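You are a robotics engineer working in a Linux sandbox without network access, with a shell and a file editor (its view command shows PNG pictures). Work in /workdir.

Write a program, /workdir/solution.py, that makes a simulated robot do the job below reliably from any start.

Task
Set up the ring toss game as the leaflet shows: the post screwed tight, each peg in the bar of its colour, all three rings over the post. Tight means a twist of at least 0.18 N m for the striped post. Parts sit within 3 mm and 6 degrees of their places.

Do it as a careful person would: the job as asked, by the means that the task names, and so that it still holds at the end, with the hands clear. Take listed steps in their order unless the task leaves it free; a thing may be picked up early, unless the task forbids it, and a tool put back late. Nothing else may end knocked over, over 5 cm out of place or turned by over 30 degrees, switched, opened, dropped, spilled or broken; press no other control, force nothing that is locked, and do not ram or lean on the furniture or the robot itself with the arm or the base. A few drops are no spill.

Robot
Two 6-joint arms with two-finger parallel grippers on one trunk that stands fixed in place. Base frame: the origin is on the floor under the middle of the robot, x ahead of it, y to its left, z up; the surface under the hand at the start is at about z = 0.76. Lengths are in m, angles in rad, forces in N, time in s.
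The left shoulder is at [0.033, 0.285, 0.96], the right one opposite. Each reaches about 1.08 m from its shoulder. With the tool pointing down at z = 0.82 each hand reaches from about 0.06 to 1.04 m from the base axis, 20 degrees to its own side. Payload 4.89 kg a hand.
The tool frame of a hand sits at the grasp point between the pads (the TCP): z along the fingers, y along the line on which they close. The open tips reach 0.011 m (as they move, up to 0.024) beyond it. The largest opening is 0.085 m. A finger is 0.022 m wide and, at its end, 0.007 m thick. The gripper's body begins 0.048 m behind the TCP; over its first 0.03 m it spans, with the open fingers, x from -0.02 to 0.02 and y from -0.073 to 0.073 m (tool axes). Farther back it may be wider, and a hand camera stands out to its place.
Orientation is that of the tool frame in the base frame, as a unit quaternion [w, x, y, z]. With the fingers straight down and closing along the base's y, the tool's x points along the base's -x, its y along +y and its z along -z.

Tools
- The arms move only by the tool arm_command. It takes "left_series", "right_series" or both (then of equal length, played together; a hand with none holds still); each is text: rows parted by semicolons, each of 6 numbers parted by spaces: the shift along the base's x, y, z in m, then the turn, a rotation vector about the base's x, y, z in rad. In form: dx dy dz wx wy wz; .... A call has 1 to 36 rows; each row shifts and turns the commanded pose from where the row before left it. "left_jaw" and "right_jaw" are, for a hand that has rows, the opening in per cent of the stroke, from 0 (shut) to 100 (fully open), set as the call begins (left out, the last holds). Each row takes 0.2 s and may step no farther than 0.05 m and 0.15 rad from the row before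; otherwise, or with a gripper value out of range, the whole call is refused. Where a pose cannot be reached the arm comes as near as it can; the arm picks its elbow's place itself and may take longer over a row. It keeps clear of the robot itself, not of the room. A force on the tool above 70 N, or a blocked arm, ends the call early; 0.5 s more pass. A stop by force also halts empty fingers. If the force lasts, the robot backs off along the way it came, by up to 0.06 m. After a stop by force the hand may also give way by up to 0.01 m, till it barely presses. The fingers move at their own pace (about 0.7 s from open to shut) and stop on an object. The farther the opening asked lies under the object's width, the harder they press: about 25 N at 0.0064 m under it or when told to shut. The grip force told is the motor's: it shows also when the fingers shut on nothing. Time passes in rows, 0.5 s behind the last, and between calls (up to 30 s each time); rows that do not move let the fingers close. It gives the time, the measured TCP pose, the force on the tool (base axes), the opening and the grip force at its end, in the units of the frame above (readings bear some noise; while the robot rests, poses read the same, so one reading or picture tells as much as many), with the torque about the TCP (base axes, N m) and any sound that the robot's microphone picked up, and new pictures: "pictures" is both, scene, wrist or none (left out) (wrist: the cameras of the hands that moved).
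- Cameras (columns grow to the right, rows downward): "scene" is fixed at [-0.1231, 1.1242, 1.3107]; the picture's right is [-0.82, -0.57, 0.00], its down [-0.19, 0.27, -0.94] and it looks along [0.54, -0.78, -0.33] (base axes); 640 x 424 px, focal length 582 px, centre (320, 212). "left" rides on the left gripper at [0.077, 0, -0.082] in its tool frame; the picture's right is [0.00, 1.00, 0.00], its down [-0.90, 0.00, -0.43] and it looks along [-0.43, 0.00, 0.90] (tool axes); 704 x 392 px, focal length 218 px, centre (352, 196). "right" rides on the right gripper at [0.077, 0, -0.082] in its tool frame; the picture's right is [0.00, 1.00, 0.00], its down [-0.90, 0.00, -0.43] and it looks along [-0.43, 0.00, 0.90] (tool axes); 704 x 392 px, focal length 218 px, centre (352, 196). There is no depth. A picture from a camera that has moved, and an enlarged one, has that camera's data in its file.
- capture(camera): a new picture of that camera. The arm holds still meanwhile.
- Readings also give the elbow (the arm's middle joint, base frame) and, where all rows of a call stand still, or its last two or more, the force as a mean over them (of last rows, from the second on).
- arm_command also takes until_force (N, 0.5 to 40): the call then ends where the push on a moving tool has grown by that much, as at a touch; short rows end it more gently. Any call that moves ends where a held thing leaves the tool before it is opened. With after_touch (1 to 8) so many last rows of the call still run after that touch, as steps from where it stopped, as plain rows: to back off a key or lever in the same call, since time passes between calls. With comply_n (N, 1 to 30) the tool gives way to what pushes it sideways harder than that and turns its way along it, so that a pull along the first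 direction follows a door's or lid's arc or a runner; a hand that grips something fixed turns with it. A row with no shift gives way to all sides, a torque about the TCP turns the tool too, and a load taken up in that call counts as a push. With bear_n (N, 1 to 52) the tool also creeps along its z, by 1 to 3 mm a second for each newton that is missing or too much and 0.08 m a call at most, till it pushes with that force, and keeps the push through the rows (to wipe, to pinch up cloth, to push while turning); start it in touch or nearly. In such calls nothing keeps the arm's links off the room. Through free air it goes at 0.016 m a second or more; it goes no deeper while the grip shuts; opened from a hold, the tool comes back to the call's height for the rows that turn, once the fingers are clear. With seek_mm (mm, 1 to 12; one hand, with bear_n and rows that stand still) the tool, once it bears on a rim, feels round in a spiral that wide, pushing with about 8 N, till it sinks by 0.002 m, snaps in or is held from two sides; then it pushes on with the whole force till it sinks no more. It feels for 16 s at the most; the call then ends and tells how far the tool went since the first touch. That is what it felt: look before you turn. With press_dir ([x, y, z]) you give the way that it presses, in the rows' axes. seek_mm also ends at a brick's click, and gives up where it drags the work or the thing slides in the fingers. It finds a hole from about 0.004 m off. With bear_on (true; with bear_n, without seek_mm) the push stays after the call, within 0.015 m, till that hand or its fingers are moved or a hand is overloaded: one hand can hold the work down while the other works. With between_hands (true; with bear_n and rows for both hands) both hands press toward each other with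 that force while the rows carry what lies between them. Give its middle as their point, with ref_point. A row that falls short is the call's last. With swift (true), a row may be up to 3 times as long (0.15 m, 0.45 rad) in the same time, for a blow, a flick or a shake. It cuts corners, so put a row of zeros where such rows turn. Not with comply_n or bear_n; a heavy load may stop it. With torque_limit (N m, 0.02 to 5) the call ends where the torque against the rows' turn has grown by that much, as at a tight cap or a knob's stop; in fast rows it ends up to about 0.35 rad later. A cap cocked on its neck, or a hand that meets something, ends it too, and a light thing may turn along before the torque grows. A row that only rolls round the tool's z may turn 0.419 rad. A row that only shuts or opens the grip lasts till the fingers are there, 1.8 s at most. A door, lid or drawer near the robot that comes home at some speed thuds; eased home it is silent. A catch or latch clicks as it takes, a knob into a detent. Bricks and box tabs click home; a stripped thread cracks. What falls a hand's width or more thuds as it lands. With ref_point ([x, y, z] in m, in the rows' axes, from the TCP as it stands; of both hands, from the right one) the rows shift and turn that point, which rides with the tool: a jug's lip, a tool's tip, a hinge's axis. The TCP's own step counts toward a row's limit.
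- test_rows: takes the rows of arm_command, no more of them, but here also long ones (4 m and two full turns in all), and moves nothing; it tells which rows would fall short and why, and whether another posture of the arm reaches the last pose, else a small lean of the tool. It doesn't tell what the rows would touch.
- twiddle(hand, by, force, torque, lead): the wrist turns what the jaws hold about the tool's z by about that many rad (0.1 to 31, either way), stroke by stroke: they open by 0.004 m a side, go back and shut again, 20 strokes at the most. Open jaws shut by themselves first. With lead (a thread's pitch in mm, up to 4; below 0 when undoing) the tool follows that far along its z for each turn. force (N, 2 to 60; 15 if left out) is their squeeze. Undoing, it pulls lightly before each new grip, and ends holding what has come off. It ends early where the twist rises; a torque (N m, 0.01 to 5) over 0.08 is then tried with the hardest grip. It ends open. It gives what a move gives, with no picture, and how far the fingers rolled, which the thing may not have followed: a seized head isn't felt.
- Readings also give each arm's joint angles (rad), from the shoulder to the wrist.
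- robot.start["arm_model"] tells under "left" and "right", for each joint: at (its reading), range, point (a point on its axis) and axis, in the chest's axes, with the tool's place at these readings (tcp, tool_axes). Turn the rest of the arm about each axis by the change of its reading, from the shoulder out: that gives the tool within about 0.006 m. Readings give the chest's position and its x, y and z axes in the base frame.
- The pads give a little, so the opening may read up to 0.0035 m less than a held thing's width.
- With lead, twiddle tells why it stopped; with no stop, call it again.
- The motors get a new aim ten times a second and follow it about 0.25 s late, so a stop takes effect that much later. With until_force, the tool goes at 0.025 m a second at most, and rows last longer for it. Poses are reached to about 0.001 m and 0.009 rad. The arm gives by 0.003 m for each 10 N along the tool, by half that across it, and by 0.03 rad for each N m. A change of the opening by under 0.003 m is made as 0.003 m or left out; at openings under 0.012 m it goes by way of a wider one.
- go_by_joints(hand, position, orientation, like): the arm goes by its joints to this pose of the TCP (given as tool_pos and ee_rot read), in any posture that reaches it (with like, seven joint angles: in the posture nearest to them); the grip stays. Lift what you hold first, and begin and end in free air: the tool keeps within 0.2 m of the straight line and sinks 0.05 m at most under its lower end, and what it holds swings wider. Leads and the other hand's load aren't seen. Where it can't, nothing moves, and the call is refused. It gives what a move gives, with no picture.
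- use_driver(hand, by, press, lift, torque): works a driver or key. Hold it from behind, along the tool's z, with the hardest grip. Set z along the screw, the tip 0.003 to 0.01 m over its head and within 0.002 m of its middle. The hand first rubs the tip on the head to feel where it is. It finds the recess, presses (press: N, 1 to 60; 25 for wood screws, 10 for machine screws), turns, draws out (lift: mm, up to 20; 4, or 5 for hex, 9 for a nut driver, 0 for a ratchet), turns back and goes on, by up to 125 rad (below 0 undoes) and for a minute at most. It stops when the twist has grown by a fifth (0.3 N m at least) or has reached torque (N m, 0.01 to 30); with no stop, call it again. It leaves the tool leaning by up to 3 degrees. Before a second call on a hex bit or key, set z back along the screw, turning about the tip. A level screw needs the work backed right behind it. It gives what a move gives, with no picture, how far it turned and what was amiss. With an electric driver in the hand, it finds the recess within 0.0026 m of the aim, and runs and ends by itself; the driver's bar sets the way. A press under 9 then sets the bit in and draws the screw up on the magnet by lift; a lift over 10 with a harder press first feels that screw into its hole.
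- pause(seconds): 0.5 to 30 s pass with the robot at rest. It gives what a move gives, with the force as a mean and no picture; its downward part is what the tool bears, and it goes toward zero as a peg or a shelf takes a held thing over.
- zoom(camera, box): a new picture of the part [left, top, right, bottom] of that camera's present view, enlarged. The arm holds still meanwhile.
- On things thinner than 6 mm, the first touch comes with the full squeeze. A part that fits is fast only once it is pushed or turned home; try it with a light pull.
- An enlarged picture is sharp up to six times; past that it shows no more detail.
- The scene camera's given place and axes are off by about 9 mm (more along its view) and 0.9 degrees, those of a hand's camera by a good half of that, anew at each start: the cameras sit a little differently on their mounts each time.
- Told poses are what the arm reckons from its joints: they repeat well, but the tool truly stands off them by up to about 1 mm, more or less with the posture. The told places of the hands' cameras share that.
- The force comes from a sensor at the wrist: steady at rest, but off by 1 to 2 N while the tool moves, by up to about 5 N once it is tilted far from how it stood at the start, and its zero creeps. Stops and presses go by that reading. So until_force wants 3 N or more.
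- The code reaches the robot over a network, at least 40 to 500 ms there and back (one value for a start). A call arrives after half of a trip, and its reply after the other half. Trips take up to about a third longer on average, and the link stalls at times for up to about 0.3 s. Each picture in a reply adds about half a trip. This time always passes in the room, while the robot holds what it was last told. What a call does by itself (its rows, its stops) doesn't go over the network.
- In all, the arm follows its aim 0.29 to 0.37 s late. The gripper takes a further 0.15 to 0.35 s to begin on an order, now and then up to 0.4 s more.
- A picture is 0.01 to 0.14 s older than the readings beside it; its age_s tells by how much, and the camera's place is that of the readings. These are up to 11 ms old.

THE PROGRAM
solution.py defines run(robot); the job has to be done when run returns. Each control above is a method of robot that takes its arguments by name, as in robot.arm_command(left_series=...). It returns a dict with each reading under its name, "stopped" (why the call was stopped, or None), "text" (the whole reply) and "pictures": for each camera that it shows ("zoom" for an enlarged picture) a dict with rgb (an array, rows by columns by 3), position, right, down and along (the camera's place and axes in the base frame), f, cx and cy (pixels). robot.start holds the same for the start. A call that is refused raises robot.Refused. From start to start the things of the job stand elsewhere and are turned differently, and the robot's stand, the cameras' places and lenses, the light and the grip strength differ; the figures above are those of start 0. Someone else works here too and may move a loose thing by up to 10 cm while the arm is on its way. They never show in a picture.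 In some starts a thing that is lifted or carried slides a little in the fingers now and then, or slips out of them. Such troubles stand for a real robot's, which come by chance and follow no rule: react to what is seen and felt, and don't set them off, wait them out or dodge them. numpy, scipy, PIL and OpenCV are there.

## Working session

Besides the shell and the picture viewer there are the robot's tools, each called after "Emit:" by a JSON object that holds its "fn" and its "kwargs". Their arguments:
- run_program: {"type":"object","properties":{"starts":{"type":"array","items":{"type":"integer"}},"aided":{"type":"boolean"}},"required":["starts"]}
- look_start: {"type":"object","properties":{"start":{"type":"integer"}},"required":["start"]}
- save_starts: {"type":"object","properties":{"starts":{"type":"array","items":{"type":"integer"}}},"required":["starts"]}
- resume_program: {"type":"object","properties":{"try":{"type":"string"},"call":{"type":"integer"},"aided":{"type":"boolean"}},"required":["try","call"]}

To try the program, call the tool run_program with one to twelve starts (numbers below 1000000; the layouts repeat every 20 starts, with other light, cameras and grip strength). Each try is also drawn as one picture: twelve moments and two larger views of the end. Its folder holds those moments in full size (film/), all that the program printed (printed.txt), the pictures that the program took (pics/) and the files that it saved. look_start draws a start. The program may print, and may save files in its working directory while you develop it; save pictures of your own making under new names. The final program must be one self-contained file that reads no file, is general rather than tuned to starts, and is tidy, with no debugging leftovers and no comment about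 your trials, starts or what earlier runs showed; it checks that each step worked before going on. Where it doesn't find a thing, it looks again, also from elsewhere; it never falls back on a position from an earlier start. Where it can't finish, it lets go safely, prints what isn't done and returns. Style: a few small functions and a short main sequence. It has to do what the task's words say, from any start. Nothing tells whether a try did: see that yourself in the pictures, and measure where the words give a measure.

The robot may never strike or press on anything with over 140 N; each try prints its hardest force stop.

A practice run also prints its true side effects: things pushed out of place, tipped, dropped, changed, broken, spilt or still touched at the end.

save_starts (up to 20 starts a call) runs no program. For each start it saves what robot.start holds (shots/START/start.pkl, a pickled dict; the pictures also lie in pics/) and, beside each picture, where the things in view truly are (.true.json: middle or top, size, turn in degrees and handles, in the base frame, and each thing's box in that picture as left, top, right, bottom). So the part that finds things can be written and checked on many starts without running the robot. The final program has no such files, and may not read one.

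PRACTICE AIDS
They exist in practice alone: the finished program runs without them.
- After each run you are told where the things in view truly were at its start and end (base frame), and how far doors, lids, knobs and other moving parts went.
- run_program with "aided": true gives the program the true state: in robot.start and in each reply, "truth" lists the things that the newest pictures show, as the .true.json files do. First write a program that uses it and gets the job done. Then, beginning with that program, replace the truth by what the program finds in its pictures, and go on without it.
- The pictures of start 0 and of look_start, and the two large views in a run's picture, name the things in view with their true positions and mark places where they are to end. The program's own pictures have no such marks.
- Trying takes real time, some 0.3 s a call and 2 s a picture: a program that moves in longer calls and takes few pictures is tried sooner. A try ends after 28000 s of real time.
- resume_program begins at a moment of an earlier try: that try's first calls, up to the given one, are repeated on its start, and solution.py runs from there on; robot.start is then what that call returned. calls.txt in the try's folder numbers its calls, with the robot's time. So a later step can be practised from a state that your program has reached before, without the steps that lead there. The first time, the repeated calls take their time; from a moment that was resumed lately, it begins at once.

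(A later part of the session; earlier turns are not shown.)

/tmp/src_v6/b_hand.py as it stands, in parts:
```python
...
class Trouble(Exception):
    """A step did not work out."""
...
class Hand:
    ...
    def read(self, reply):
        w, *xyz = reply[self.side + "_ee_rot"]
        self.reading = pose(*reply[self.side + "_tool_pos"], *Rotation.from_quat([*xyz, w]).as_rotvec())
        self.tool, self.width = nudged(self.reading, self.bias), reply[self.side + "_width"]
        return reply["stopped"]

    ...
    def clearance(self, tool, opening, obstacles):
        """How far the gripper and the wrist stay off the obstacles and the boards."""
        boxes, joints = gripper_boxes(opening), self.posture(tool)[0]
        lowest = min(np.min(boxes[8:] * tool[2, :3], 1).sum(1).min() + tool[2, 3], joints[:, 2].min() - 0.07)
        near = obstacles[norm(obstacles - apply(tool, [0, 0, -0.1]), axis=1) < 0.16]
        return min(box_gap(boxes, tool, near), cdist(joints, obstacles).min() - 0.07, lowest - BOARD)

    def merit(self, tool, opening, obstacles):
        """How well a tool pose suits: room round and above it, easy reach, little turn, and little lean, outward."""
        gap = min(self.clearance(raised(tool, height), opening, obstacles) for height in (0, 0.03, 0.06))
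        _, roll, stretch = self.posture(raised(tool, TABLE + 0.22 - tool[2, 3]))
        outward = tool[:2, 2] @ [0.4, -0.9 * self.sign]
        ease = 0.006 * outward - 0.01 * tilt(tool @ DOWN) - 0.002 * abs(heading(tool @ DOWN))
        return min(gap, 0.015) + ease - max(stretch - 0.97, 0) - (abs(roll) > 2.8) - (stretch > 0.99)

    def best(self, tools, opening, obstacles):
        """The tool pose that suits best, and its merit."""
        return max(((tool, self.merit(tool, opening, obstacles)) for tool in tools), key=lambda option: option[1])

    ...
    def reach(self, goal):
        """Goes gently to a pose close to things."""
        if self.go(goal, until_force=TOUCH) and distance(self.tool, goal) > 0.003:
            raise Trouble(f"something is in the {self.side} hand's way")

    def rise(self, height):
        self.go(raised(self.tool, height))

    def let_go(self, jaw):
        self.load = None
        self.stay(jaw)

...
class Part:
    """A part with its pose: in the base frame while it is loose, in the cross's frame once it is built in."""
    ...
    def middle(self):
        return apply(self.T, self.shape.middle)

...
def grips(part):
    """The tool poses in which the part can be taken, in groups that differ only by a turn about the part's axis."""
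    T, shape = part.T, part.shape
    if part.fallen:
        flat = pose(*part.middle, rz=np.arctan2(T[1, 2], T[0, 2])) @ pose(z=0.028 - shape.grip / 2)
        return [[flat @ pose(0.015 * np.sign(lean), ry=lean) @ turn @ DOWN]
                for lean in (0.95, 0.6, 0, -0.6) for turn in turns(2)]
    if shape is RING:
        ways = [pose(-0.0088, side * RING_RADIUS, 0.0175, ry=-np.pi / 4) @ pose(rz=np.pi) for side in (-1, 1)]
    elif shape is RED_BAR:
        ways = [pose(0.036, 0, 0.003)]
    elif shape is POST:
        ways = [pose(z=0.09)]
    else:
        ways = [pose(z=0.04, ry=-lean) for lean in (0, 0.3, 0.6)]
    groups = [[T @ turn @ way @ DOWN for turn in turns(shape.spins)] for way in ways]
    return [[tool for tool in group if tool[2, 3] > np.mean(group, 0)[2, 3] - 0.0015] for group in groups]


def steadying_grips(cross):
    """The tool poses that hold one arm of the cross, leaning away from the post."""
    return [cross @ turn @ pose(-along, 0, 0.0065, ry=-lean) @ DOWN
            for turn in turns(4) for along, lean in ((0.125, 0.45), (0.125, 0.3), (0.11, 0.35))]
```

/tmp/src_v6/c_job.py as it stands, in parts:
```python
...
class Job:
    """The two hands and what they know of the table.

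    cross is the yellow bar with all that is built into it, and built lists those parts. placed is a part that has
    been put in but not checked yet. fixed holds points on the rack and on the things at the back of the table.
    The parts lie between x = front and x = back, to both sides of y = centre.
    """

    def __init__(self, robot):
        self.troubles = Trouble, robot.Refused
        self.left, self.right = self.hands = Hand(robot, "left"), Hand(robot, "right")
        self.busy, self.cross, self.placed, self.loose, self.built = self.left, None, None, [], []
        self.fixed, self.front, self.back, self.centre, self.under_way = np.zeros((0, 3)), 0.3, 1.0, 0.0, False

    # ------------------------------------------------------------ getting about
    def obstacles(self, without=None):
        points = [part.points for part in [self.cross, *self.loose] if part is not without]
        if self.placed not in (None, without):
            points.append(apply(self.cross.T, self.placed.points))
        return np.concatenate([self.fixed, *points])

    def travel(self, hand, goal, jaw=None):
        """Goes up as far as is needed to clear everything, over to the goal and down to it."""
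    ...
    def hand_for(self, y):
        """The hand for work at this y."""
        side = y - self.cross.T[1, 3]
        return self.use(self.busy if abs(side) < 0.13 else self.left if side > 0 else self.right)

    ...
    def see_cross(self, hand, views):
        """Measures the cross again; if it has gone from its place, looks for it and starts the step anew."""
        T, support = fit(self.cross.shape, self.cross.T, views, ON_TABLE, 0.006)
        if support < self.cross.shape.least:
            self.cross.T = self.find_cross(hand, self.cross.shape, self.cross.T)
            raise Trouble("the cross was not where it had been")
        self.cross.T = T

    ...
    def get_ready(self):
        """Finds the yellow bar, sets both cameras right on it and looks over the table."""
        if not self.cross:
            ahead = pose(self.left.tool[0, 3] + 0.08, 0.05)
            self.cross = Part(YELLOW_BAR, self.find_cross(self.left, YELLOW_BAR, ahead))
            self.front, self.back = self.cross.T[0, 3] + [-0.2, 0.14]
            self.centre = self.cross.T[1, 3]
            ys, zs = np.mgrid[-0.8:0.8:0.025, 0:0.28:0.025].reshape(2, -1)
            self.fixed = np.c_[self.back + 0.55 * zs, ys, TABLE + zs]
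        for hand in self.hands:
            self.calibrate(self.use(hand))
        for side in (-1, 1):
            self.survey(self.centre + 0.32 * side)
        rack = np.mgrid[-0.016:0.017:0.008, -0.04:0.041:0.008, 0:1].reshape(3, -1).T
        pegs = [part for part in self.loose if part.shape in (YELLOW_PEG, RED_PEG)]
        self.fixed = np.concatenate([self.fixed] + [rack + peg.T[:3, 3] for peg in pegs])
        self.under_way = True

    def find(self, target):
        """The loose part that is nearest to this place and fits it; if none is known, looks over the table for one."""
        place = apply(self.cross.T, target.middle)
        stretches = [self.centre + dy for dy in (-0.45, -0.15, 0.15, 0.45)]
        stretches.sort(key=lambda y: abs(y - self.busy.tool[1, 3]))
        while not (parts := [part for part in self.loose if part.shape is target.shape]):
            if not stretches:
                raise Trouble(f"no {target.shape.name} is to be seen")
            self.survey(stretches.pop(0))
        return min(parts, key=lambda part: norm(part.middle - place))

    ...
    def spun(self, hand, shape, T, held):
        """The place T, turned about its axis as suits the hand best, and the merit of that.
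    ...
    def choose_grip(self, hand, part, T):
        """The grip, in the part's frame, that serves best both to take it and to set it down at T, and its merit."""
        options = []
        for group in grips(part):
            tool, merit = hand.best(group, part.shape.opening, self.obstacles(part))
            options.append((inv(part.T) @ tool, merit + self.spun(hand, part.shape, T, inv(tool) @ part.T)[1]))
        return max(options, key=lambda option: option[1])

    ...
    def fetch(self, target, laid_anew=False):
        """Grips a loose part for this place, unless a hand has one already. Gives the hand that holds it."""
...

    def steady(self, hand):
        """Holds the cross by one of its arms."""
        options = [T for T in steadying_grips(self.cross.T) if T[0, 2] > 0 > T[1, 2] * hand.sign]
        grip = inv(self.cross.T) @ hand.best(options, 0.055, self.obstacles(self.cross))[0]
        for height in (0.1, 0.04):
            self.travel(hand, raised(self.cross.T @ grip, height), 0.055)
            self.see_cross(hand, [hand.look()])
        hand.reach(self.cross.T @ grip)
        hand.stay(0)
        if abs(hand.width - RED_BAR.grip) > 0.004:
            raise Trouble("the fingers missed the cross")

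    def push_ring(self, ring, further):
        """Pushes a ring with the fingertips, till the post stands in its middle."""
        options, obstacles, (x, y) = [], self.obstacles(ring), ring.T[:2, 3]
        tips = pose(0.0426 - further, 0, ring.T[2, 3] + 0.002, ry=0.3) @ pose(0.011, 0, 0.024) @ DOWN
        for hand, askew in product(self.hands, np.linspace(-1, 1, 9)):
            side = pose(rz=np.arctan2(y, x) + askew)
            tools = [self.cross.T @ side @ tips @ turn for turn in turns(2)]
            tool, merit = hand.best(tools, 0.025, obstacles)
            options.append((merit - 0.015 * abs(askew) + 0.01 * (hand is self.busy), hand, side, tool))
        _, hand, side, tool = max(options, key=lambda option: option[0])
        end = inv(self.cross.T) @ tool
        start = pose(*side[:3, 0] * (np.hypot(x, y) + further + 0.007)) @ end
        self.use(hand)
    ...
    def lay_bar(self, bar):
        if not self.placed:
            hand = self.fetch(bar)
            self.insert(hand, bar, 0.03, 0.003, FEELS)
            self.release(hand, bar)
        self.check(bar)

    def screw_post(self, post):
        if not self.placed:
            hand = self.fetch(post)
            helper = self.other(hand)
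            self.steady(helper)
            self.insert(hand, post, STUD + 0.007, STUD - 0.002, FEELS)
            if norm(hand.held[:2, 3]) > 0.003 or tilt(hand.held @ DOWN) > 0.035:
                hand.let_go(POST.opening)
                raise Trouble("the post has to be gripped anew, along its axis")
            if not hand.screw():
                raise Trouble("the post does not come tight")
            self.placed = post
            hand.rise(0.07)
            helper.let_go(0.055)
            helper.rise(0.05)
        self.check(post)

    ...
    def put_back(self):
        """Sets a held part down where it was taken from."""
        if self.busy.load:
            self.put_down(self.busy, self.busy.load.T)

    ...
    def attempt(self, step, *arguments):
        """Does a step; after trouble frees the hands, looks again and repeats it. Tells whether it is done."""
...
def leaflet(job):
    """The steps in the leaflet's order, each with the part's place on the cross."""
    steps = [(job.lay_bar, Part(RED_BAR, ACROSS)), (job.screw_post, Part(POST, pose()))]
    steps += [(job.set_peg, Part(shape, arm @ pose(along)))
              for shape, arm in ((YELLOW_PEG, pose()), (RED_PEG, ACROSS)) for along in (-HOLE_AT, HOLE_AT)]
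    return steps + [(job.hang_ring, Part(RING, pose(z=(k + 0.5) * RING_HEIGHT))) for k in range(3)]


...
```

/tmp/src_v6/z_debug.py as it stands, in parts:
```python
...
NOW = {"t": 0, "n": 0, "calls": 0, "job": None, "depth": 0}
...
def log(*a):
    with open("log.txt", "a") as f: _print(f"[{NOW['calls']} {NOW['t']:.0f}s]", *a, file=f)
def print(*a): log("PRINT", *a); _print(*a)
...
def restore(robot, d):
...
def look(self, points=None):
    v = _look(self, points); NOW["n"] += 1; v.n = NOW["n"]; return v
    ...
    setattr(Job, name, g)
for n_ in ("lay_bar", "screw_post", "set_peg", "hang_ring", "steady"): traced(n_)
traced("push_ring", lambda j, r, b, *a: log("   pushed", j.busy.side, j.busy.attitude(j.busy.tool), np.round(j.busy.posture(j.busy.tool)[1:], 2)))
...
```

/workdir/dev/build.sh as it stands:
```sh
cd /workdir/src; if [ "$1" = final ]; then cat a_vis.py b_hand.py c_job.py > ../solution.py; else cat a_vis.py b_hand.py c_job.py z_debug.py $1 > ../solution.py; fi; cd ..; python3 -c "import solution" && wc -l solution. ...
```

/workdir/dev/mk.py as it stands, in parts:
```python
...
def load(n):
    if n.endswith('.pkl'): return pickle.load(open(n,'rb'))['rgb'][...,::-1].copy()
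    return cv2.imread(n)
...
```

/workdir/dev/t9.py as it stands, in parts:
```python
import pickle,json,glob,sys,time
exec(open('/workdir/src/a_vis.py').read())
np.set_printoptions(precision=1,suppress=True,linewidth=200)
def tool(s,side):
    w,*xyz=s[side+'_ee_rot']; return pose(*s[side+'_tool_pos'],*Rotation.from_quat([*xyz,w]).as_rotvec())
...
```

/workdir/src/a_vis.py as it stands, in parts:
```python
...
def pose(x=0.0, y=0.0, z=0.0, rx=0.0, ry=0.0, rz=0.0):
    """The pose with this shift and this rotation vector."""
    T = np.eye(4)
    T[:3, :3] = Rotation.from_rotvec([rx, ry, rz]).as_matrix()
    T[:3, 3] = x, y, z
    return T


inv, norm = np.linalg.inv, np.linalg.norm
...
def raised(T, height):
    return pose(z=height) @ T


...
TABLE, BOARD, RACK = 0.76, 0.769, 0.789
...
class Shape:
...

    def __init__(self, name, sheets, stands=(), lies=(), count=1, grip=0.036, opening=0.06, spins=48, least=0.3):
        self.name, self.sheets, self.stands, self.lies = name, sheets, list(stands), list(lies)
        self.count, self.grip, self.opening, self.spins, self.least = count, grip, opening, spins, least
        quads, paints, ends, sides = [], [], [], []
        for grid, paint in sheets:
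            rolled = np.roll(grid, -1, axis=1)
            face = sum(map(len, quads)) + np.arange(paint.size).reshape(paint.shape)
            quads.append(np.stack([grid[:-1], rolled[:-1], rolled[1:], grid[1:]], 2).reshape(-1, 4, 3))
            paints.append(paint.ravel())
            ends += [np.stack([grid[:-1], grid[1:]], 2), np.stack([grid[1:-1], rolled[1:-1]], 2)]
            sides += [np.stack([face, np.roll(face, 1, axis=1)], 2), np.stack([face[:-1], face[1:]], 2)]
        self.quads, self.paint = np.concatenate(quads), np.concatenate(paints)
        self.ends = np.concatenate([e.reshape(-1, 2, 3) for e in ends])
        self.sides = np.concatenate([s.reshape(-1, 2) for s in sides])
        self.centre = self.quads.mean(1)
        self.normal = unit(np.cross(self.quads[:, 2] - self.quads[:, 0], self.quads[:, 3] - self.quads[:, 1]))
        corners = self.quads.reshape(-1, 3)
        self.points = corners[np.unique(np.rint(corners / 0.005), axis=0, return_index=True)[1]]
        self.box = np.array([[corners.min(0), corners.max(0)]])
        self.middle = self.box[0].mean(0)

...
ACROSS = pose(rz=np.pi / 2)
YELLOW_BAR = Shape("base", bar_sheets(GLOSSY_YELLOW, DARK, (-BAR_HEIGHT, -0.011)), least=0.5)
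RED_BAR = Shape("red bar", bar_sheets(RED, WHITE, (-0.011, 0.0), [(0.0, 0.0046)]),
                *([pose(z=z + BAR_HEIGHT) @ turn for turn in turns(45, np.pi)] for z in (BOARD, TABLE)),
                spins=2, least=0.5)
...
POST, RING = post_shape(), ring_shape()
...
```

View /workdir/dev/a.png

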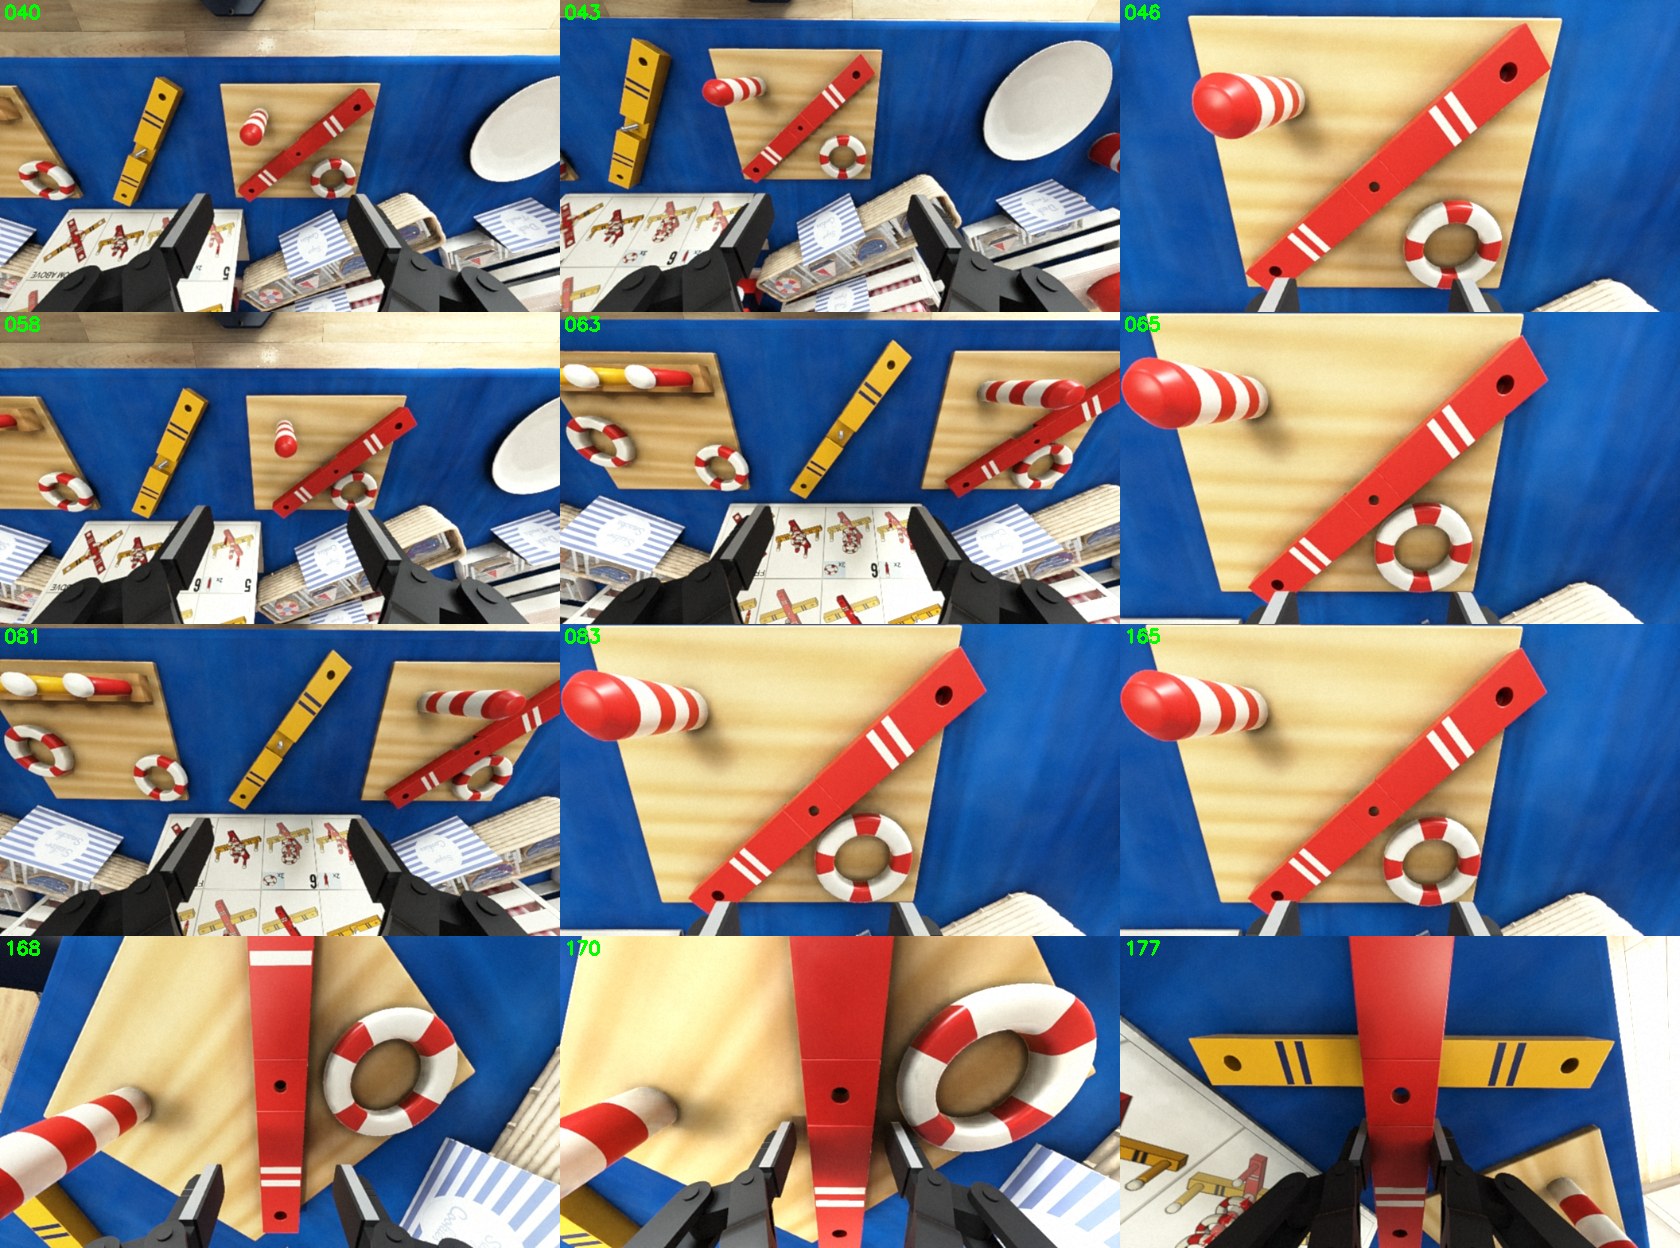

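```bash
cd /workdir; python3 - <<'E'
p='src/a_vis.py'; s=open(p).read()
s=s.replace("grip=0.036, opening=0.06, spins=48","grip=0.036, opening=0.05, spins=48")
open(p,'w').write(s)
p='src/b_hand.py'; s=open(p).read()
s=s.replace("ways = [pose(0.036, 0, 0.003)]","ways = [pose(along, 0, 0.003) for along in (0.036, 0.049, 0.062)]")
open(p,'w').write(s)
p='src/c_job.py'; s=open(p).read()
s=s.replace("""            tool, merit = hand.best(group, part.shape.opening, self.obstacles(part))
            options.append(""","""            tool, merit = hand.best(group, part.shape.opening, self.obstacles(part))
            merit -= 0.6 * max(norm(tool[:2, 3] - part.middle[:2]) - 0.039, 0)
            options.append(""")
s=s.replace('''        """The grip, in the part's frame, that serves best both to take it and to set it down at T, and its merit."""
''','''        """The grip, in the part's frame, that serves best both to take it and to set it down at T, and its merit.

        A grip far off the part's middle counts for less, as the part's weight twists it.
        """
''')
open(p,'w').write(s)
E
cat > /tmp/t11.py <<'E'
exec(open('/workdir/dev/lab.py').read().split("if __name__")[0])
# clearance of the chosen bar grip when the bar is shifted toward the ring or the post
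class R:
    Refused=Exception
    start={"chest position":[0,0,0.96],"arm_model":{s:dict(point=[[0.06,y,0]]) for s,y in(("left",0.42),("right",-0.42))},"pictures":{s:{} for s in("left","right")},"stopped":None}
    for s in("left","right"): start.update({s+"_ee_rot":[0,0,1,0],s+"_tool_pos":[0.6,0.2,1],s+"_width":0.08})
j=Job(R); j.cross=Part(YELLOW_BAR,pose(0.614,-0.038,0.782,rz=np.radians(-35)))
ys,zs=np.mgrid[-0.8:0.8:0.025,0:0.28:0.025].reshape(2,-1); j.fixed=np.c_[0.754+0.55*zs,ys,TABLE+zs]
ring=Part(RING,pose(0.676,0.34,0.7775)); post=Part(POST,pose(0.546,0.195,0.769))
B=pose(0.612,0.265,0.791,rz=np.radians(-48))
for lat in (-0.06,-0.045,-0.03,-0.015,0,0.015,0.025,0.032):
    row=[]
    for lon in (-0.06,-0.03,0,0.03,0.06):
        bar=Part(RED_BAR,B@pose(lon,lat)); j.loose=[bar,ring,post]
        g,m=j.choose_grip(j.left,bar,j.cross.T@ACROSS)
        gap=min(j.left.clearance(raised(bar.T@g,h),RED_BAR.opening,j.obstacles(bar)) for h in(0,0.03,0.06))
        row.append(f"{1000*g[0,3]:4.0f}/{1000*gap:3.0f}")
    print(lat,' '.join(row))
E
python3 /tmp/t11.py; cat dev/state.py | head -20
```

```text
-0.06  -36/  8  -36/  7  -36/  7   36/  7   36/  7
-0.045  -36/ 22  -36/ 22  -36/ 10   36/ 19   36/ 22
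-0.03  -36/ 37  -36/ 36  -36/ 10   36/ 24   36/ 37
-0.015  -36/ 49  -36/ 34  -36/ 12   36/ 25   36/ 52
0  -36/ 42  -36/ 25   36/ 13   36/ 32   36/ 45
0.015  -36/ 38  -36/ 14   36/ 11   36/ 34   36/ 34
0.025  -36/ 33  -49/ 18   49/ 15   36/ 29   36/ 28
0.032  -36/ 30  -49/ 15   49/ 11   36/ 27   36/ 25
"""usage: state.py FOLDER CALL BODY.py -> builds solution.py with the job state at that call embedded"""
import sys,pickle,base64,os,zlib
import numpy as np
folder,call,body=sys.argv[1:4]
S=pickle.load(open(f'/workdir/runs/{folder}/states.pkl','rb'))
call=int(call); k=max(c for c in S if c!='fixed' and c<=call)
d=dict(S[k]); d['fixed']=S['fixed']
print('state',k,[p[0] for p in d['built']],[p[0] for p in d['loose']],d['left']['load'] and d['left']['load'][0],d['right']['load'] and d['right']['load'][0])
open('/tmp/extra.py','w').write("import base64,zlib\nSTATE=pickle.loads(zlib.decompress(base64.b64decode(%r)))\n"%base64.b64encode(zlib.compress(pickle.dumps(d))).decode()+open(body).read())
os.system('sh /workdir/dev/build.sh /tmp/extra.py')
```

```bash
cd /workdir; cat > /tmp/extra1.py <<'E'
def _run(robot):
    robot.start = dict(robot.start, pictures={s: dict(f=217.9, cx=352.0, cy=196.0) for s in ("left", "right")})
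    robot.start["chest position"] = [0, 0, 0.96]; robot.start["arm_model"] = {s: dict(point=[[0.06, y, 0]]) for s, y in (("left", 0.42), ("right", -0.42))}
    if "left_tool_pos" not in robot.start: robot.start.update({k: v for k, v in robot.r.pause(seconds=0.5).items() if k != "pictures"})
    job = Job(robot); steps = leaflet(job)[:1]
    if job.attempt(job.get_ready):
        while steps and job.attempt(*steps[0]): del steps[0]
    job.attempt(job.finish); print("left", len(steps))
E
sh dev/build.sh /tmp/extra1.py
```

```text
1160 solution.py
```

Emit:
{"fn": "resume_program", "kwargs": {"try": "runs/024_start999991", "call": 44}}

```text
start 999991: the program ran to its end; ended at 255 s after 56 calls; force stops 0; side effects: none; picture: runs/025_start999991/film.png
truly, at the start (base frame, m): yellow base bar middle [0.614, -0.038, 0.777], turned -80.0 degrees; red cross bar middle [0.612, 0.265, 0.78], turned -48.0 degrees; red peg middle [0.529, -0.264, 0.818], turned -91.0 degrees; yellow peg middle [0.528, -0.33, 0.818], turned -91.0 degrees; yellow peg middle [0.528, -0.396, 0.818], turned -91.0 degrees; red peg middle [0.527, -0.462, 0.818], turned -91.0 degrees; lifebuoy ring middle [0.676, 0.34, 0.777], turned -90.0 degrees; lifebuoy ring middle [0.681, -0.263, 0.777], turned 62.0 degrees; lifebuoy ring middle [0.63, -0.461, 0.777], turned -61.0 degrees; striped post middle [0.546, 0.195, 0.828], turned -90.0 degrees; peg board middle [0.613, -0.364, 0.774], turned -91.0 degrees; bar board middle [0.612, 0.265, 0.771], turned -90.0 degrees; striped menu card middle [0.844, 0.306, 0.802], turned -55.0 degrees; striped menu card middle [0.827, -0.504, 0.799], turned -121.0 degrees; ring toss leaflet middle [0.87, -0.07, 0.893], turned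 -90.0 degrees
truly, at the end (base frame, m): yellow base bar middle [0.614, -0.037, 0.777], turned -80.0 degrees; red cross bar middle [0.614, -0.037, 0.771], turned 55.0 degrees; red peg middle [0.529, -0.264, 0.818], turned -91.0 degrees; yellow peg middle [0.528, -0.33, 0.818], turned -91.0 degrees; yellow peg middle [0.528, -0.396, 0.818], turned -91.0 degrees; red peg middle [0.527, -0.462, 0.818], turned -91.0 degrees; lifebuoy ring middle [0.676, 0.34, 0.777], turned -90.0 degrees; lifebuoy ring middle [0.681, -0.263, 0.777], turned 62.0 degrees; lifebuoy ring middle [0.63, -0.461, 0.777], turned -61.0 degrees; striped post middle [0.546, 0.195, 0.828], turned -90.0 degrees; peg board middle [0.613, -0.364, 0.774], turned -91.0 degrees; bar board middle [0.612, 0.265, 0.771], turned -90.0 degrees; wrapped whale biscuit middle [0.797, 0.497, 0.813], turned -54.0 degrees; side plate middle [0.58, 0.69, 0.77], turned -90.0 degrees; wrapped whale biscuit middle [0.8, 0.497, 0.795], turned -56.0 degrees; striped menu card middle [0.827, -0.504, 0.799], turned -121.0 degrees
left 0
```

```bash
cd /workdir; sed -n '/survey/,$p' runs/025_start999991/log.txt | cut -c1-190
cat > /tmp/extra2.py <<'E'
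_grips = grips
def grips(part):
    g = _grips(part)
    return g[-1:] if part.shape is RED_BAR else g
def _run(robot):
    job = Job(robot); steps = leaflet(job)[:1]
    if job.attempt(job.get_ready):
        while steps and job.attempt(*steps[0]): del steps[0]
    job.attempt(job.finish); print("left", len(steps))
E
sh dev/build.sh /tmp/extra2.py
```

```text
[26 180s] survey [-0.36] ring [ 0.629 -0.461  0.778]; ring [ 0.68  -0.263  0.778]; yellow peg [ 0.526 -0.396  0.819]; yellow peg [ 0.527 -0.33   0.819]; red peg [ 0.526 -0.462  0.82 ]; red p
[31 192s] survey [0.28] red bar [0.623 0.293 0.78 ]; post [0.546 0.196 0.83 ]; ring [0.677 0.34  0.778]
[31 192s] lay_bar red bar
[33 198s]    part red bar 14 [0.623  0.2938 0.7907] 0.0 [0.96 0.96]
[33 198s]    grip [ 0.6648  0.248   0.7937 -0.     -0.0001 -0.     -0.8307] 0.0098
[36 204s]    part red bar 15 [0.6233 0.2939 0.7906] 0.0 [0.96 0.91]
[38 209s]    part red bar 16 [0.6234 0.2941 0.7907] 0.0 [0.96 0.93]
[39 211s]     arm_command l {'left_jaw': 0.0} [0.6651, 0.2482, 0.7938] 0.036 [-0.5, -0.7, 2.6] 22.2  
[44 226s]    fit see_cross base [17] [ 0.6143 -0.0378  0.7818] [ 1.8  0.4 -0.5  0.   0.   0. ] 0.95
[44 226s]    held 17 [-0.2  0.3 -0.5 -0.   0.1  0.1] [0.9  0.43 0.23 0.73 0.58 0.19 0.4  0.39 0.1 ]
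[46 228s]    fit see_cross base [18] [ 0.614  -0.0377  0.782 ] [-0.3  0.1  0.2  0.   0.   0. ] 0.92
[46 228s]    held 18 [-0. -0.  0.  0. -0.  0.] [0.89 0.   0.14 0.75 0.64 0.28 0.43 0.39 0.13]
[46 228s]    seat [0.6501 0.013  0.7845 0.0068 0.0008 0.     0.9546] [  0.4   0.4 -30.    0.    0.3  -0.1] [1.377 0.749]
[47 231s]     arm_command l {'until_force': 5} [0.6501, 0.0122, 0.7956] 0.036 [-0.4, 0.0, -2.3] 22.4 row 3 (left hand): TOUCH 
[48 232s]     arm_command l {'bear_n': 10} [0.6501, 0.0125, 0.7919] 0.036 [0.1, -0.4, 6.1] 23.1  
[49 237s]     arm_command l {'bear_n': 10, 'seek_mm': 2} [0.6506, 0.0138, 0.7841] 0.036 [0.0, -0.1, 1.4] 23.2 row 4 (left hand): it sank and bears again, or is held from two sides; the comma
[55 249s]    fit see_cross base [19, 20] [ 0.6151 -0.0362  0.7821] [ 1.1  1.5  0.1 -0.  -0.  -0.2] 0.89
[55 249s]    INSPECT red bar [-0.1 -0.3  0.1 -0.   0.  -0. ] 0.87
[56 255s] PRINT left 0
[56 255s] END 117
1161 solution.py
```

Emit:
{"fn": "run_program", "kwargs": {"starts": [115,101]}}

```text
start 115: the program ran to its end; ended at 148 s after 59 calls; force stops 0; side effects: none; picture: runs/026_start115/film.png
truly, at the start (base frame, m): yellow base bar middle [0.656, -0.022, 0.777], turned -90.0 degrees; red cross bar middle [0.647, 0.274, 0.78], turned -51.0 degrees; red peg middle [0.561, -0.285, 0.818], turned -88.0 degrees; yellow peg middle [0.564, -0.351, 0.818], turned -88.0 degrees; yellow peg middle [0.566, -0.417, 0.818], turned -88.0 degrees; red peg middle [0.568, -0.483, 0.818], turned -88.0 degrees; lifebuoy ring middle [0.714, 0.346, 0.777], turned -93.0 degrees; lifebuoy ring middle [0.713, -0.262, 0.777], turned 97.0 degrees; lifebuoy ring middle [0.681, -0.401, 0.777], turned 81.0 degrees; striped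 post middle [0.577, 0.208, 0.828], turned -93.0 degrees; peg board middle [0.65, -0.381, 0.774], turned -88.0 degrees; bar board middle [0.647, 0.274, 0.771], turned -93.0 degrees; striped menu card middle [0.877, -0.504, 0.799], turned -121.0 degrees; wrapped whale biscuit middle [0.954, -0.535, 0.831], turned -119.0 degrees; wrapped whale biscuit middle [0.954, -0.535, 0.813], turned -119.0 degrees; wrapped lifebuoy biscuit middle [0.894, -0.637, 0.831], turned -119.0 degrees
truly, at the end (base frame, m): yellow base bar middle [0.655, -0.02, 0.777], turned -90.0 degrees; red cross bar middle [0.655, -0.02, 0.771], turned 45.0 degrees; red peg middle [0.561, -0.285, 0.818], turned -88.0 degrees; yellow peg middle [0.564, -0.351, 0.818], turned -88.0 degrees; yellow peg middle [0.566, -0.417, 0.818], turned -88.0 degrees; red peg middle [0.568, -0.483, 0.818], turned -88.0 degrees; lifebuoy ring middle [0.714, 0.346, 0.777], turned -93.0 degrees; lifebuoy ring middle [0.713, -0.262, 0.777], turned 97.0 degrees; lifebuoy ring middle [0.681, -0.401, 0.777], turned 81.0 degrees; striped post middle [0.577, 0.208, 0.828], turned -93.0 degrees; peg board middle [0.65, -0.381, 0.774], turned -88.0 degrees; bar board middle [0.647, 0.274, 0.771], turned -93.0 degrees; side plate middle [0.63, 0.69, 0.77], turned -90.0 degrees; wrapped whale biscuit middle [0.847, 0.497, 0.813], turned -54.0 degrees; wrapped whale biscuit middle [0.85, 0.497, 0.795], turned -56.0 degrees; striped menu card middle [0.877, -0.504, 0.799], turned -121.0 degrees
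left 0

start 101: the program ran to its end; ended at 159 s after 57 calls; force stops 0; side effects: none; picture: runs/026_start101/film.png
truly, at the start (base frame, m): yellow base bar middle [0.71, 0.089, 0.777], turned 172.0 degrees; red cross bar middle [0.686, 0.428, 0.78], turned -48.0 degrees; red peg middle [0.63, -0.119, 0.818], turned -90.0 degrees; yellow peg middle [0.63, -0.185, 0.818], turned -90.0 degrees; yellow peg middle [0.63, -0.251, 0.818], turned -90.0 degrees; red peg middle [0.63, -0.317, 0.818], turned -90.0 degrees; lifebuoy ring middle [0.75, 0.503, 0.777], turned -90.0 degrees; lifebuoy ring middle [0.744, -0.181, 0.777], turned -105.0 degrees; lifebuoy ring middle [0.766, -0.36, 0.776], turned 23.0 degrees; striped post middle [0.62, 0.358, 0.828], turned -90.0 degrees; peg board middle [0.715, -0.218, 0.774], turned -90.0 degrees; bar board middle [0.686, 0.428, 0.771], turned -90.0 degrees
truly, at the end (base frame, m): yellow base bar middle [0.71, 0.088, 0.777], turned 172.0 degrees; red cross bar middle [0.71, 0.088, 0.771], turned -53.0 degrees; red peg middle [0.63, -0.119, 0.818], turned -90.0 degrees; yellow peg middle [0.63, -0.185, 0.818], turned -90.0 degrees; yellow peg middle [0.63, -0.251, 0.818], turned -90.0 degrees; red peg middle [0.63, -0.317, 0.818], turned -90.0 degrees; lifebuoy ring middle [0.75, 0.503, 0.777], turned -90.0 degrees; lifebuoy ring middle [0.744, -0.181, 0.777], turned -105.0 degrees; lifebuoy ring middle [0.766, -0.36, 0.776], turned 23.0 degrees; striped post middle [0.62, 0.358, 0.828], turned -90.0 degrees; bar board middle [0.686, 0.428, 0.771], turned -90.0 degrees; peg board middle [0.715, -0.218, 0.774], turned -90.0 degrees; wrapped whale biscuit middle [0.898, 0.647, 0.813],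 turned -54.0 degrees; side plate middle [0.68, -0.64, 0.77], turned -90.0 degrees; striped menu card middle [0.927, -0.354, 0.799], turned -121.0 degrees; side plate middle [0.68, 0.84, 0.77], turned -90.0 degrees
left 0
```

```bash
cd /workdir; cat > /tmp/t12.py <<'E'
import json,glob,numpy as np,cv2
rng=np.random.default_rng(0); tot=bad=0; sh=True
def rect(c,s,a): return ((c[0]*1000,c[1]*1000),(s[0]*1000,s[1]*1000),a)
def hit(a,b): return cv2.rotatedRectangleIntersection(a,b)[0]!=0
for d in sorted(glob.glob('shots/*')):
    th={}
    for f in glob.glob(d+'/pics/*.true.json'):
        for t in json.load(open(f))['things']: th[t['name']]=t
    if not all(k in th for k in('yellow base bar','bar board','peg board','ring toss leaflet')): continue
    if sh: print({k:(th[k]['centre'],th[k]['size'],th[k]['yaw']) for k in('yellow base bar','bar board','peg board','ring toss leaflet')}); sh=False
    obs=[rect(th[k]['centre'],th[k]['size'],th[k]['yaw']) for k in('bar board','peg board','ring toss leaflet')]
    y=th['yellow base bar']; a=y['yaw']+45.5; n=b=0; kinds=np.zeros(3)
    for _ in range(2000):
        r,p=rng.uniform(0.03,0.1),rng.uniform(0,6.283); c=np.array(y['centre'][:2])+r*np.array([np.cos(p),np.sin(p)])
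        if any(hit(rect(c,(0.31,0.046),a),o) for o in obs): continue
        h=[hit(rect(c,(0.3,0.036),a+90),o) for o in obs]; n+=1; b+=any(h); kinds+=h
    print(d,n,round(b/n,2),kinds); tot+=n; bad+=b
print(bad/tot)
E
python3 /tmp/t12.py; grep -l "cross was not\|do not agree" runs/01[4-9]*/printed.txt runs/02*/printed.txt
```

```text
{'yellow base bar': ([0.614, -0.038, 0.777], [0.238, 0.238, 0.035], -80.0), 'bar board': ([0.612, 0.265, 0.771], [0.27, 0.24, 0.023], -90.0), 'peg board': ([0.613, -0.363, 0.774], [0.27, 0.24, 0.029], -91.0), 'ring toss leaflet': ([0.87, -0.07, 0.893], [0.42, 0.193, 0.265], -90.0)}
shots/11 1077 0.39 [293. 125.   0.]
shots/6 1102 0.19 [ 78. 130.   0.]
shots/7 919 0.01 [0. 7. 0.]
shots/8 913 0.25 [  0.   0. 224.]
0.21366242832211418
runs/014_start0/printed.txt
runs/014_start8/printed.txt
runs/020_start55/printed.txt
runs/021_start72/printed.txt
runs/022_start85/printed.txt
```

```bash
cd /workdir; python3 - <<'E'
p='src/c_job.py'; s=open(p).read()
s=s.replace("""    The parts lie between x = front and x = back, to both sides of y = centre.
""","""    The parts lie between x = front and x = back, to both sides of site, where the yellow bar was first seen.
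""")
s=s.replace("self.fixed, self.front, self.back, self.centre, self.under_way = np.zeros((0, 3)), 0.3, 1.0, 0.0, False","self.fixed, self.front, self.back, self.site, self.under_way = np.zeros((0, 3)), 0.3, 1.0, None, False")
s=s.replace("""            self.front, self.back = self.cross.T[0, 3] + [-0.2, 0.14]
            self.centre = self.cross.T[1, 3]
""","""            self.site = self.cross.T[:2, 3]
            self.front, self.back = self.site[0] + [-0.2, 0.14]
""")
s=s.replace("self.centre + 0.32 * side","self.site[1] + 0.32 * side").replace("[self.centre + dy for","[self.site[1] + dy for")
s=s.replace('''    def steady(self, hand):
        """Holds the cross by one of its arms."""
        options = [T for T in steadying_grips(self.cross.T) if T[0, 2] > 0 > T[1, 2] * hand.sign]
        grip = inv(self.cross.T) @ hand.best(options, 0.055, self.obstacles(self.cross))[0]
''','''    def hold_cross(self, hand, tools):
        """Grips the cross in the best of these tool poses."""
        grip = inv(self.cross.T) @ hand.best(tools, 0.055, self.obstacles(self.cross))[0]
''')
s=s.replace('''            raise Trouble("the fingers missed the cross")
''','''            raise Trouble("the fingers missed the cross")

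    def bring_back(self):
        """Slides the yellow bar back to its site, where there is room for the cross."""
        self.put_back()
        hand = self.hand_for(self.cross.T[1, 3])
        self.hold_cross(hand, grips(Part(RED_BAR, self.cross.T))[0])
        shift = pose(*self.site - self.cross.T[:2, 3])
        hand.reach(raised(shift @ hand.tool, 0.002))
        self.cross.T = shift @ self.cross.T
        hand.let_go(0.055)
        hand.rise(0.1)
        self.see_cross(hand, [hand.look()])
''')
s=s.replace("""            self.steady(helper)
""","""            self.hold_cross(helper, [T for T in steadying_grips(self.cross.T) if T[0, 2] > 0 > T[1, 2] * helper.sign])
""")
s=s.replace("""        if not self.placed:
            hand = self.fetch(bar)
""","""        if not self.placed:
            if norm(self.cross.T[:2, 3] - self.site) > 0.022:
                self.bring_back()
            hand = self.fetch(bar)
""")
open(p,'w').write(s)
p='src/z_debug.py'; s=open(p).read()
s=s.replace('"hang_ring", "steady")','"hang_ring", "hold_cross", "bring_back")')
open(p,'w').write(s)
E
grep -n "centre" src/c_job.py; awk 'length>120' src/[abc]*.py; grep -n "PRINT\|calibrate" runs/022_start85/log.txt | cut -c1-150 | head -5
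cat > /tmp/body.py <<'E'
def _run(robot):
    j = restore(robot, STATE); j.site = np.array([j.back - 0.14, j.centre]); log("site", j.site)
    ys, zs = np.mgrid[-0.8:0.8:0.025, 0:0.28:0.025].reshape(2, -1); j.fixed = np.c_[j.back + 0.55 * zs, ys, TABLE + zs]
    steps = leaflet(j)[:2]
    if j.attempt(j.get_ready):
        while steps and j.attempt(*steps[0]): del steps[0]
    j.attempt(j.finish); print("left", len(steps))
E
```

```text
1:[12 33s]    fit calibrate base [2, 3, 4, 5] [ 0.7471 -0.0278  0.7819] [ 3.6 -1.3 -0.1  0.   0.  -0.2] 0.77
2:[12 33s]    fit calibrate base [2, 3, 4, 5] [ 0.7471 -0.0278  0.7819] [-0.  -0.  -0.1  0.   0.  -0. ] 0.78
3:[12 33s]    fit calibrate base [5] [ 0.7425 -0.0236  0.7815] [-4.6  4.2 -0.4  0.   0.  -0.7] 0.11
4:[15 38s] PRINT A step failed: the views of the yellow bar do not agree.
5:[25 65s]    fit calibrate base [7, 8, 9, 10] [ 0.7915 -0.0545  0.7819] [ 2.6 -1.1 -0.1 -0.   0.   0. ] 0.95
```

```bash
cd /workdir; python3 dev/state.py 022_start85 15 /tmp/body.py
```

```text
1174 solution.py
state 15 [] [] None None
```

Emit:
{"fn": "resume_program", "kwargs": {"try": "runs/022_start85", "call": 15}}

```text
start 85: the program ran to its end; ended at 459 s after 112 calls; force stops 0; side effects: none; picture: runs/027_start85/film.png
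truly, at the start (base frame, m): yellow base bar middle [0.747, -0.027, 0.777], turned -91.0 degrees; red cross bar middle [0.739, 0.296, 0.78], turned -48.0 degrees; red peg middle [0.675, -0.224, 0.818], turned -89.0 degrees; yellow peg middle [0.676, -0.29, 0.818], turned -89.0 degrees; yellow peg middle [0.676, -0.356, 0.818], turned -89.0 degrees; red peg middle [0.677, -0.422, 0.818], turned -89.0 degrees; lifebuoy ring middle [0.804, 0.371, 0.777], turned -90.0 degrees; lifebuoy ring middle [0.799, -0.238, 0.777], turned 125.0 degrees; lifebuoy ring middle [0.775, -0.432, 0.777], turned -6.0 degrees; striped post middle [0.673, 0.226, 0.828], turned -90.0 degrees; peg board middle [0.761, -0.322, 0.774], turned -89.0 degrees; bar board middle [0.739, 0.296, 0.771], turned -90.0 degrees; striped menu card middle [0.977, -0.454, 0.799], turned -121.0 degrees
truly, at the end (base frame, m): yellow base bar middle [0.743, -0.027, 0.778], turned -92.0 degrees; red cross bar middle [0.743, -0.027, 0.771], turned 44.0 degrees; red peg middle [0.675, -0.224, 0.818], turned -89.0 degrees; yellow peg middle [0.676, -0.29, 0.818], turned -89.0 degrees; yellow peg middle [0.676, -0.356, 0.818], turned -89.0 degrees; red peg middle [0.677, -0.422, 0.818], turned -89.0 degrees; lifebuoy ring middle [0.804, 0.371, 0.777], turned -90.0 degrees; lifebuoy ring middle [0.799, -0.238, 0.777], turned 125.0 degrees; lifebuoy ring middle [0.775, -0.432, 0.777], turned -6.0 degrees; striped post middle [0.743, -0.027, 0.841], turned -148.0 degrees; bar board middle [0.739, 0.296, 0.771], turned -90.0 degrees; peg board middle [0.761, -0.322, 0.774], turned -89.0 degrees; side plate middle [0.73, -0.74, 0.77], turned -90.0 degrees; wrapped whale biscuit middle [0.947, 0.547, 0.813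], turned -54.0 degrees; striped menu card middle [0.977, -0.454, 0.799], turned -121.0 degrees; side plate middle [0.73, 0.74, 0.77], turned -90.0 degrees
A step failed: the views of the yellow bar do not agree.
left 0
```

```bash
cd /workdir; sed -n '1,/screw_post/p' runs/027_start85/log.txt | grep -v "survey\|part red\|held" | cut -c1-170
cat > /tmp/extra3.py <<'E'
_line_up = Job.line_up
def line_up(self, hand, target, height):
    if not NOW.get("done"):
        NOW["done"] = 1
        hand.rise(0.04); self.travel(hand, raised(self.spun(hand, RED_BAR, self.cross.T @ target.T, hand.held)[0] @ inv(hand.held), 0.05))
        self.site = self.site + [-0.025, -0.01]
        raise Trouble("test")
    return _line_up(self, hand, target, height)
Job.line_up = line_up
def _run(robot):
    job = Job(robot); steps = leaflet(job)[:1]
    if job.attempt(job.get_ready):
        while steps and job.attempt(*steps[0]): del steps[0]
    job.attempt(job.finish); print("left", len(steps))
E
sh dev/build.sh /tmp/extra3.py
```

```text
[0 0s] site [ 0.7435 -0.0265]
[9 57s]    fit calibrate base [1, 2, 3, 4] [ 0.7521 -0.014   0.7819] [ 8.6 12.5 -0.1  0.   0.  -0.3] 0.33
[9 57s]    fit calibrate base [1, 2, 3, 4] [ 0.7521 -0.014   0.7819] [-0.   0.  -0.1  0.   0.  -0. ] 0.34
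[12 62s] PRINT A step failed: the views of the yellow bar do not agree.
[22 90s]    fit calibrate base [6, 7, 8, 9] [ 0.7917 -0.0547  0.7819] [ 3.2 -1.7 -0.1  0.   0.   0.1] 0.95
[22 90s]    fit calibrate base [6, 7, 8, 9] [ 0.7917 -0.0547  0.7818] [ 0.  -0.  -0.1  0.   0.   0. ] 0.96
[22 90s]    fit calibrate base [9] [ 0.7916 -0.0548  0.7819] [-0.1 -0.   0.1 -0.   0.   0. ] 0.94
[22 90s] mount left [-0.002   0.0037 -0.0013  0.0006  0.0022 -0.0027]
[32 119s]    fit calibrate base [10, 11, 12, 13] [ 0.7921 -0.0563  0.7818] [ 0.4 -1.6  0.  -0.  -0.  -0.2] 0.93
[32 119s]    fit calibrate base [10, 11, 12, 13] [ 0.7921 -0.0563  0.7818] [ 0. -0.  0. -0. -0. -0.] 0.93
[32 119s]    fit calibrate base [13] [ 0.7923 -0.0563  0.7818] [ 0.2  0.  -0.  -0.  -0.   0. ] 0.93
[32 119s] mount right [-0.0068  0.0024  0.0054 -0.0116  0.0061  0.0059]
[41 138s] lay_bar red bar
[41 138s] bring_back
[41 138s] hold_cross left 
[44 151s]    fit see_cross base [18] [ 0.7915 -0.0545  0.7818] [-0.6  1.8 -0.  -0.  -0.   0.2] 0.94
[47 155s]    fit see_cross base [19] [ 0.7918 -0.054   0.782 ] [ 0.3  0.6  0.1 -0.  -0.   0. ] 0.93
[49 160s]     arm_command l {'left_jaw': 0.0} [0.7661, -0.0289, 0.7851] 0.036 [-0.1, -0.6, -0.1] 28.6  
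[53 168s]    fit see_cross base [20] [ 0.7427 -0.0271  0.7822] [-0.8 -0.6  0.2 -0.  -0.  -0.3] 0.95
[55 175s]    grip [ 0.7632  0.269   0.7935 -0.     -0.     -0.     -0.8425] 0.0249
[61 188s]     arm_command l {'left_jaw': 0.0} [0.7637, 0.2689, 0.7937] 0.036 [-0.6, -0.1, 0.6] 28.7  
[66 202s]    fit see_cross base [24] [ 0.7429 -0.027   0.782 ] [ 0.2  0.1 -0.2  0.   0.   0. ] 0.95
[68 204s]    fit see_cross base [25] [ 0.7428 -0.0267  0.7819] [-0.1  0.3 -0.1  0.   0.  -0. ] 0.93
[68 204s]    seat [ 0.7697 -0.0006  0.7875 -0.0651  0.0777  0.      0.7653] [  0.4   0.4 -29.7   0.1  -0.2   0.3] [1.104 0.894]
[69 206s]     arm_command l {'until_force': 5} [0.7697, -0.0014, 0.809] 0.036 [0.3, 0.3, -2.8] 28.5 row 2 (left hand): TOUCH 
[70 208s]     arm_command l {'bear_n': 10} [0.7698, -0.001, 0.7966] 0.036 [-3.2, 2.0, 9.5] 27.7  
[77 224s]    fit see_cross base [26, 27] [ 0.7425 -0.0268  0.7818] [-0.3 -0.1 -0.1 -0.  -0.  -0.1] 0.88
[77 224s]    INSPECT red bar [ 0.  -0.2  0.1  0.   0.   0. ] 0.88
[77 224s] screw_post post
1179 solution.py
```

Emit:
{"fn": "run_program", "kwargs": {"starts": [101]}}

```text
start 101: the program ran to its end; ended at 235 s after 86 calls; force stops 0; side effects: none; picture: runs/028_start101/film.png
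truly, at the start (base frame, m): yellow base bar middle [0.71, 0.089, 0.777], turned 172.0 degrees; red cross bar middle [0.686, 0.428, 0.78], turned -48.0 degrees; red peg middle [0.63, -0.119, 0.818], turned -90.0 degrees; yellow peg middle [0.63, -0.185, 0.818], turned -90.0 degrees; yellow peg middle [0.63, -0.251, 0.818], turned -90.0 degrees; red peg middle [0.63, -0.317, 0.818], turned -90.0 degrees; lifebuoy ring middle [0.75, 0.503, 0.777], turned -90.0 degrees; lifebuoy ring middle [0.744, -0.181, 0.777], turned -105.0 degrees; lifebuoy ring middle [0.766, -0.36, 0.776], turned 23.0 degrees; striped post middle [0.62, 0.358, 0.828], turned -90.0 degrees; peg board middle [0.715, -0.218, 0.774], turned -90.0 degrees; bar board middle [0.686, 0.428, 0.771], turned -90.0 degrees
truly, at the end (base frame, m): yellow base bar middle [0.686, 0.077, 0.777], turned 171.0 degrees; red cross bar middle [0.686, 0.077, 0.771], turned -54.0 degrees; red peg middle [0.63, -0.119, 0.818], turned -90.0 degrees; yellow peg middle [0.63, -0.185, 0.818], turned -90.0 degrees; yellow peg middle [0.63, -0.251, 0.818], turned -90.0 degrees; red peg middle [0.63, -0.317, 0.818], turned -90.0 degrees; lifebuoy ring middle [0.75, 0.503, 0.777], turned -90.0 degrees; lifebuoy ring middle [0.744, -0.181, 0.777], turned -105.0 degrees; lifebuoy ring middle [0.766, -0.36, 0.776], turned 23.0 degrees; striped post middle [0.62, 0.358, 0.828], turned -90.0 degrees; bar board middle [0.686, 0.428, 0.771], turned -90.0 degrees; peg board middle [0.715, -0.218, 0.774], turned -90.0 degrees; side plate middle [0.68, -0.64, 0.77], turned -90.0 degrees; striped menu card middle [0.927, -0.354, 0.799], turned -121.0 degrees; wrapped whale biscuit middle [0.898, 0.647, 0.813], turned -54.0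 degrees; wrapped lifebuoy biscuit middle [0.944, -0.487, 0.831], turned -119.0 degrees
A step failed: test.
left 0
```

```bash
cd /workdir; rm -rf /tmp/src_v7; cp -r src /tmp/src_v7; sh dev/build.sh final; awk 'length>120' solution.py | wc -l; grep -c -i "debug\|pickle\|truth" solution.py
```

```text
1064 solution.py
0
0
```

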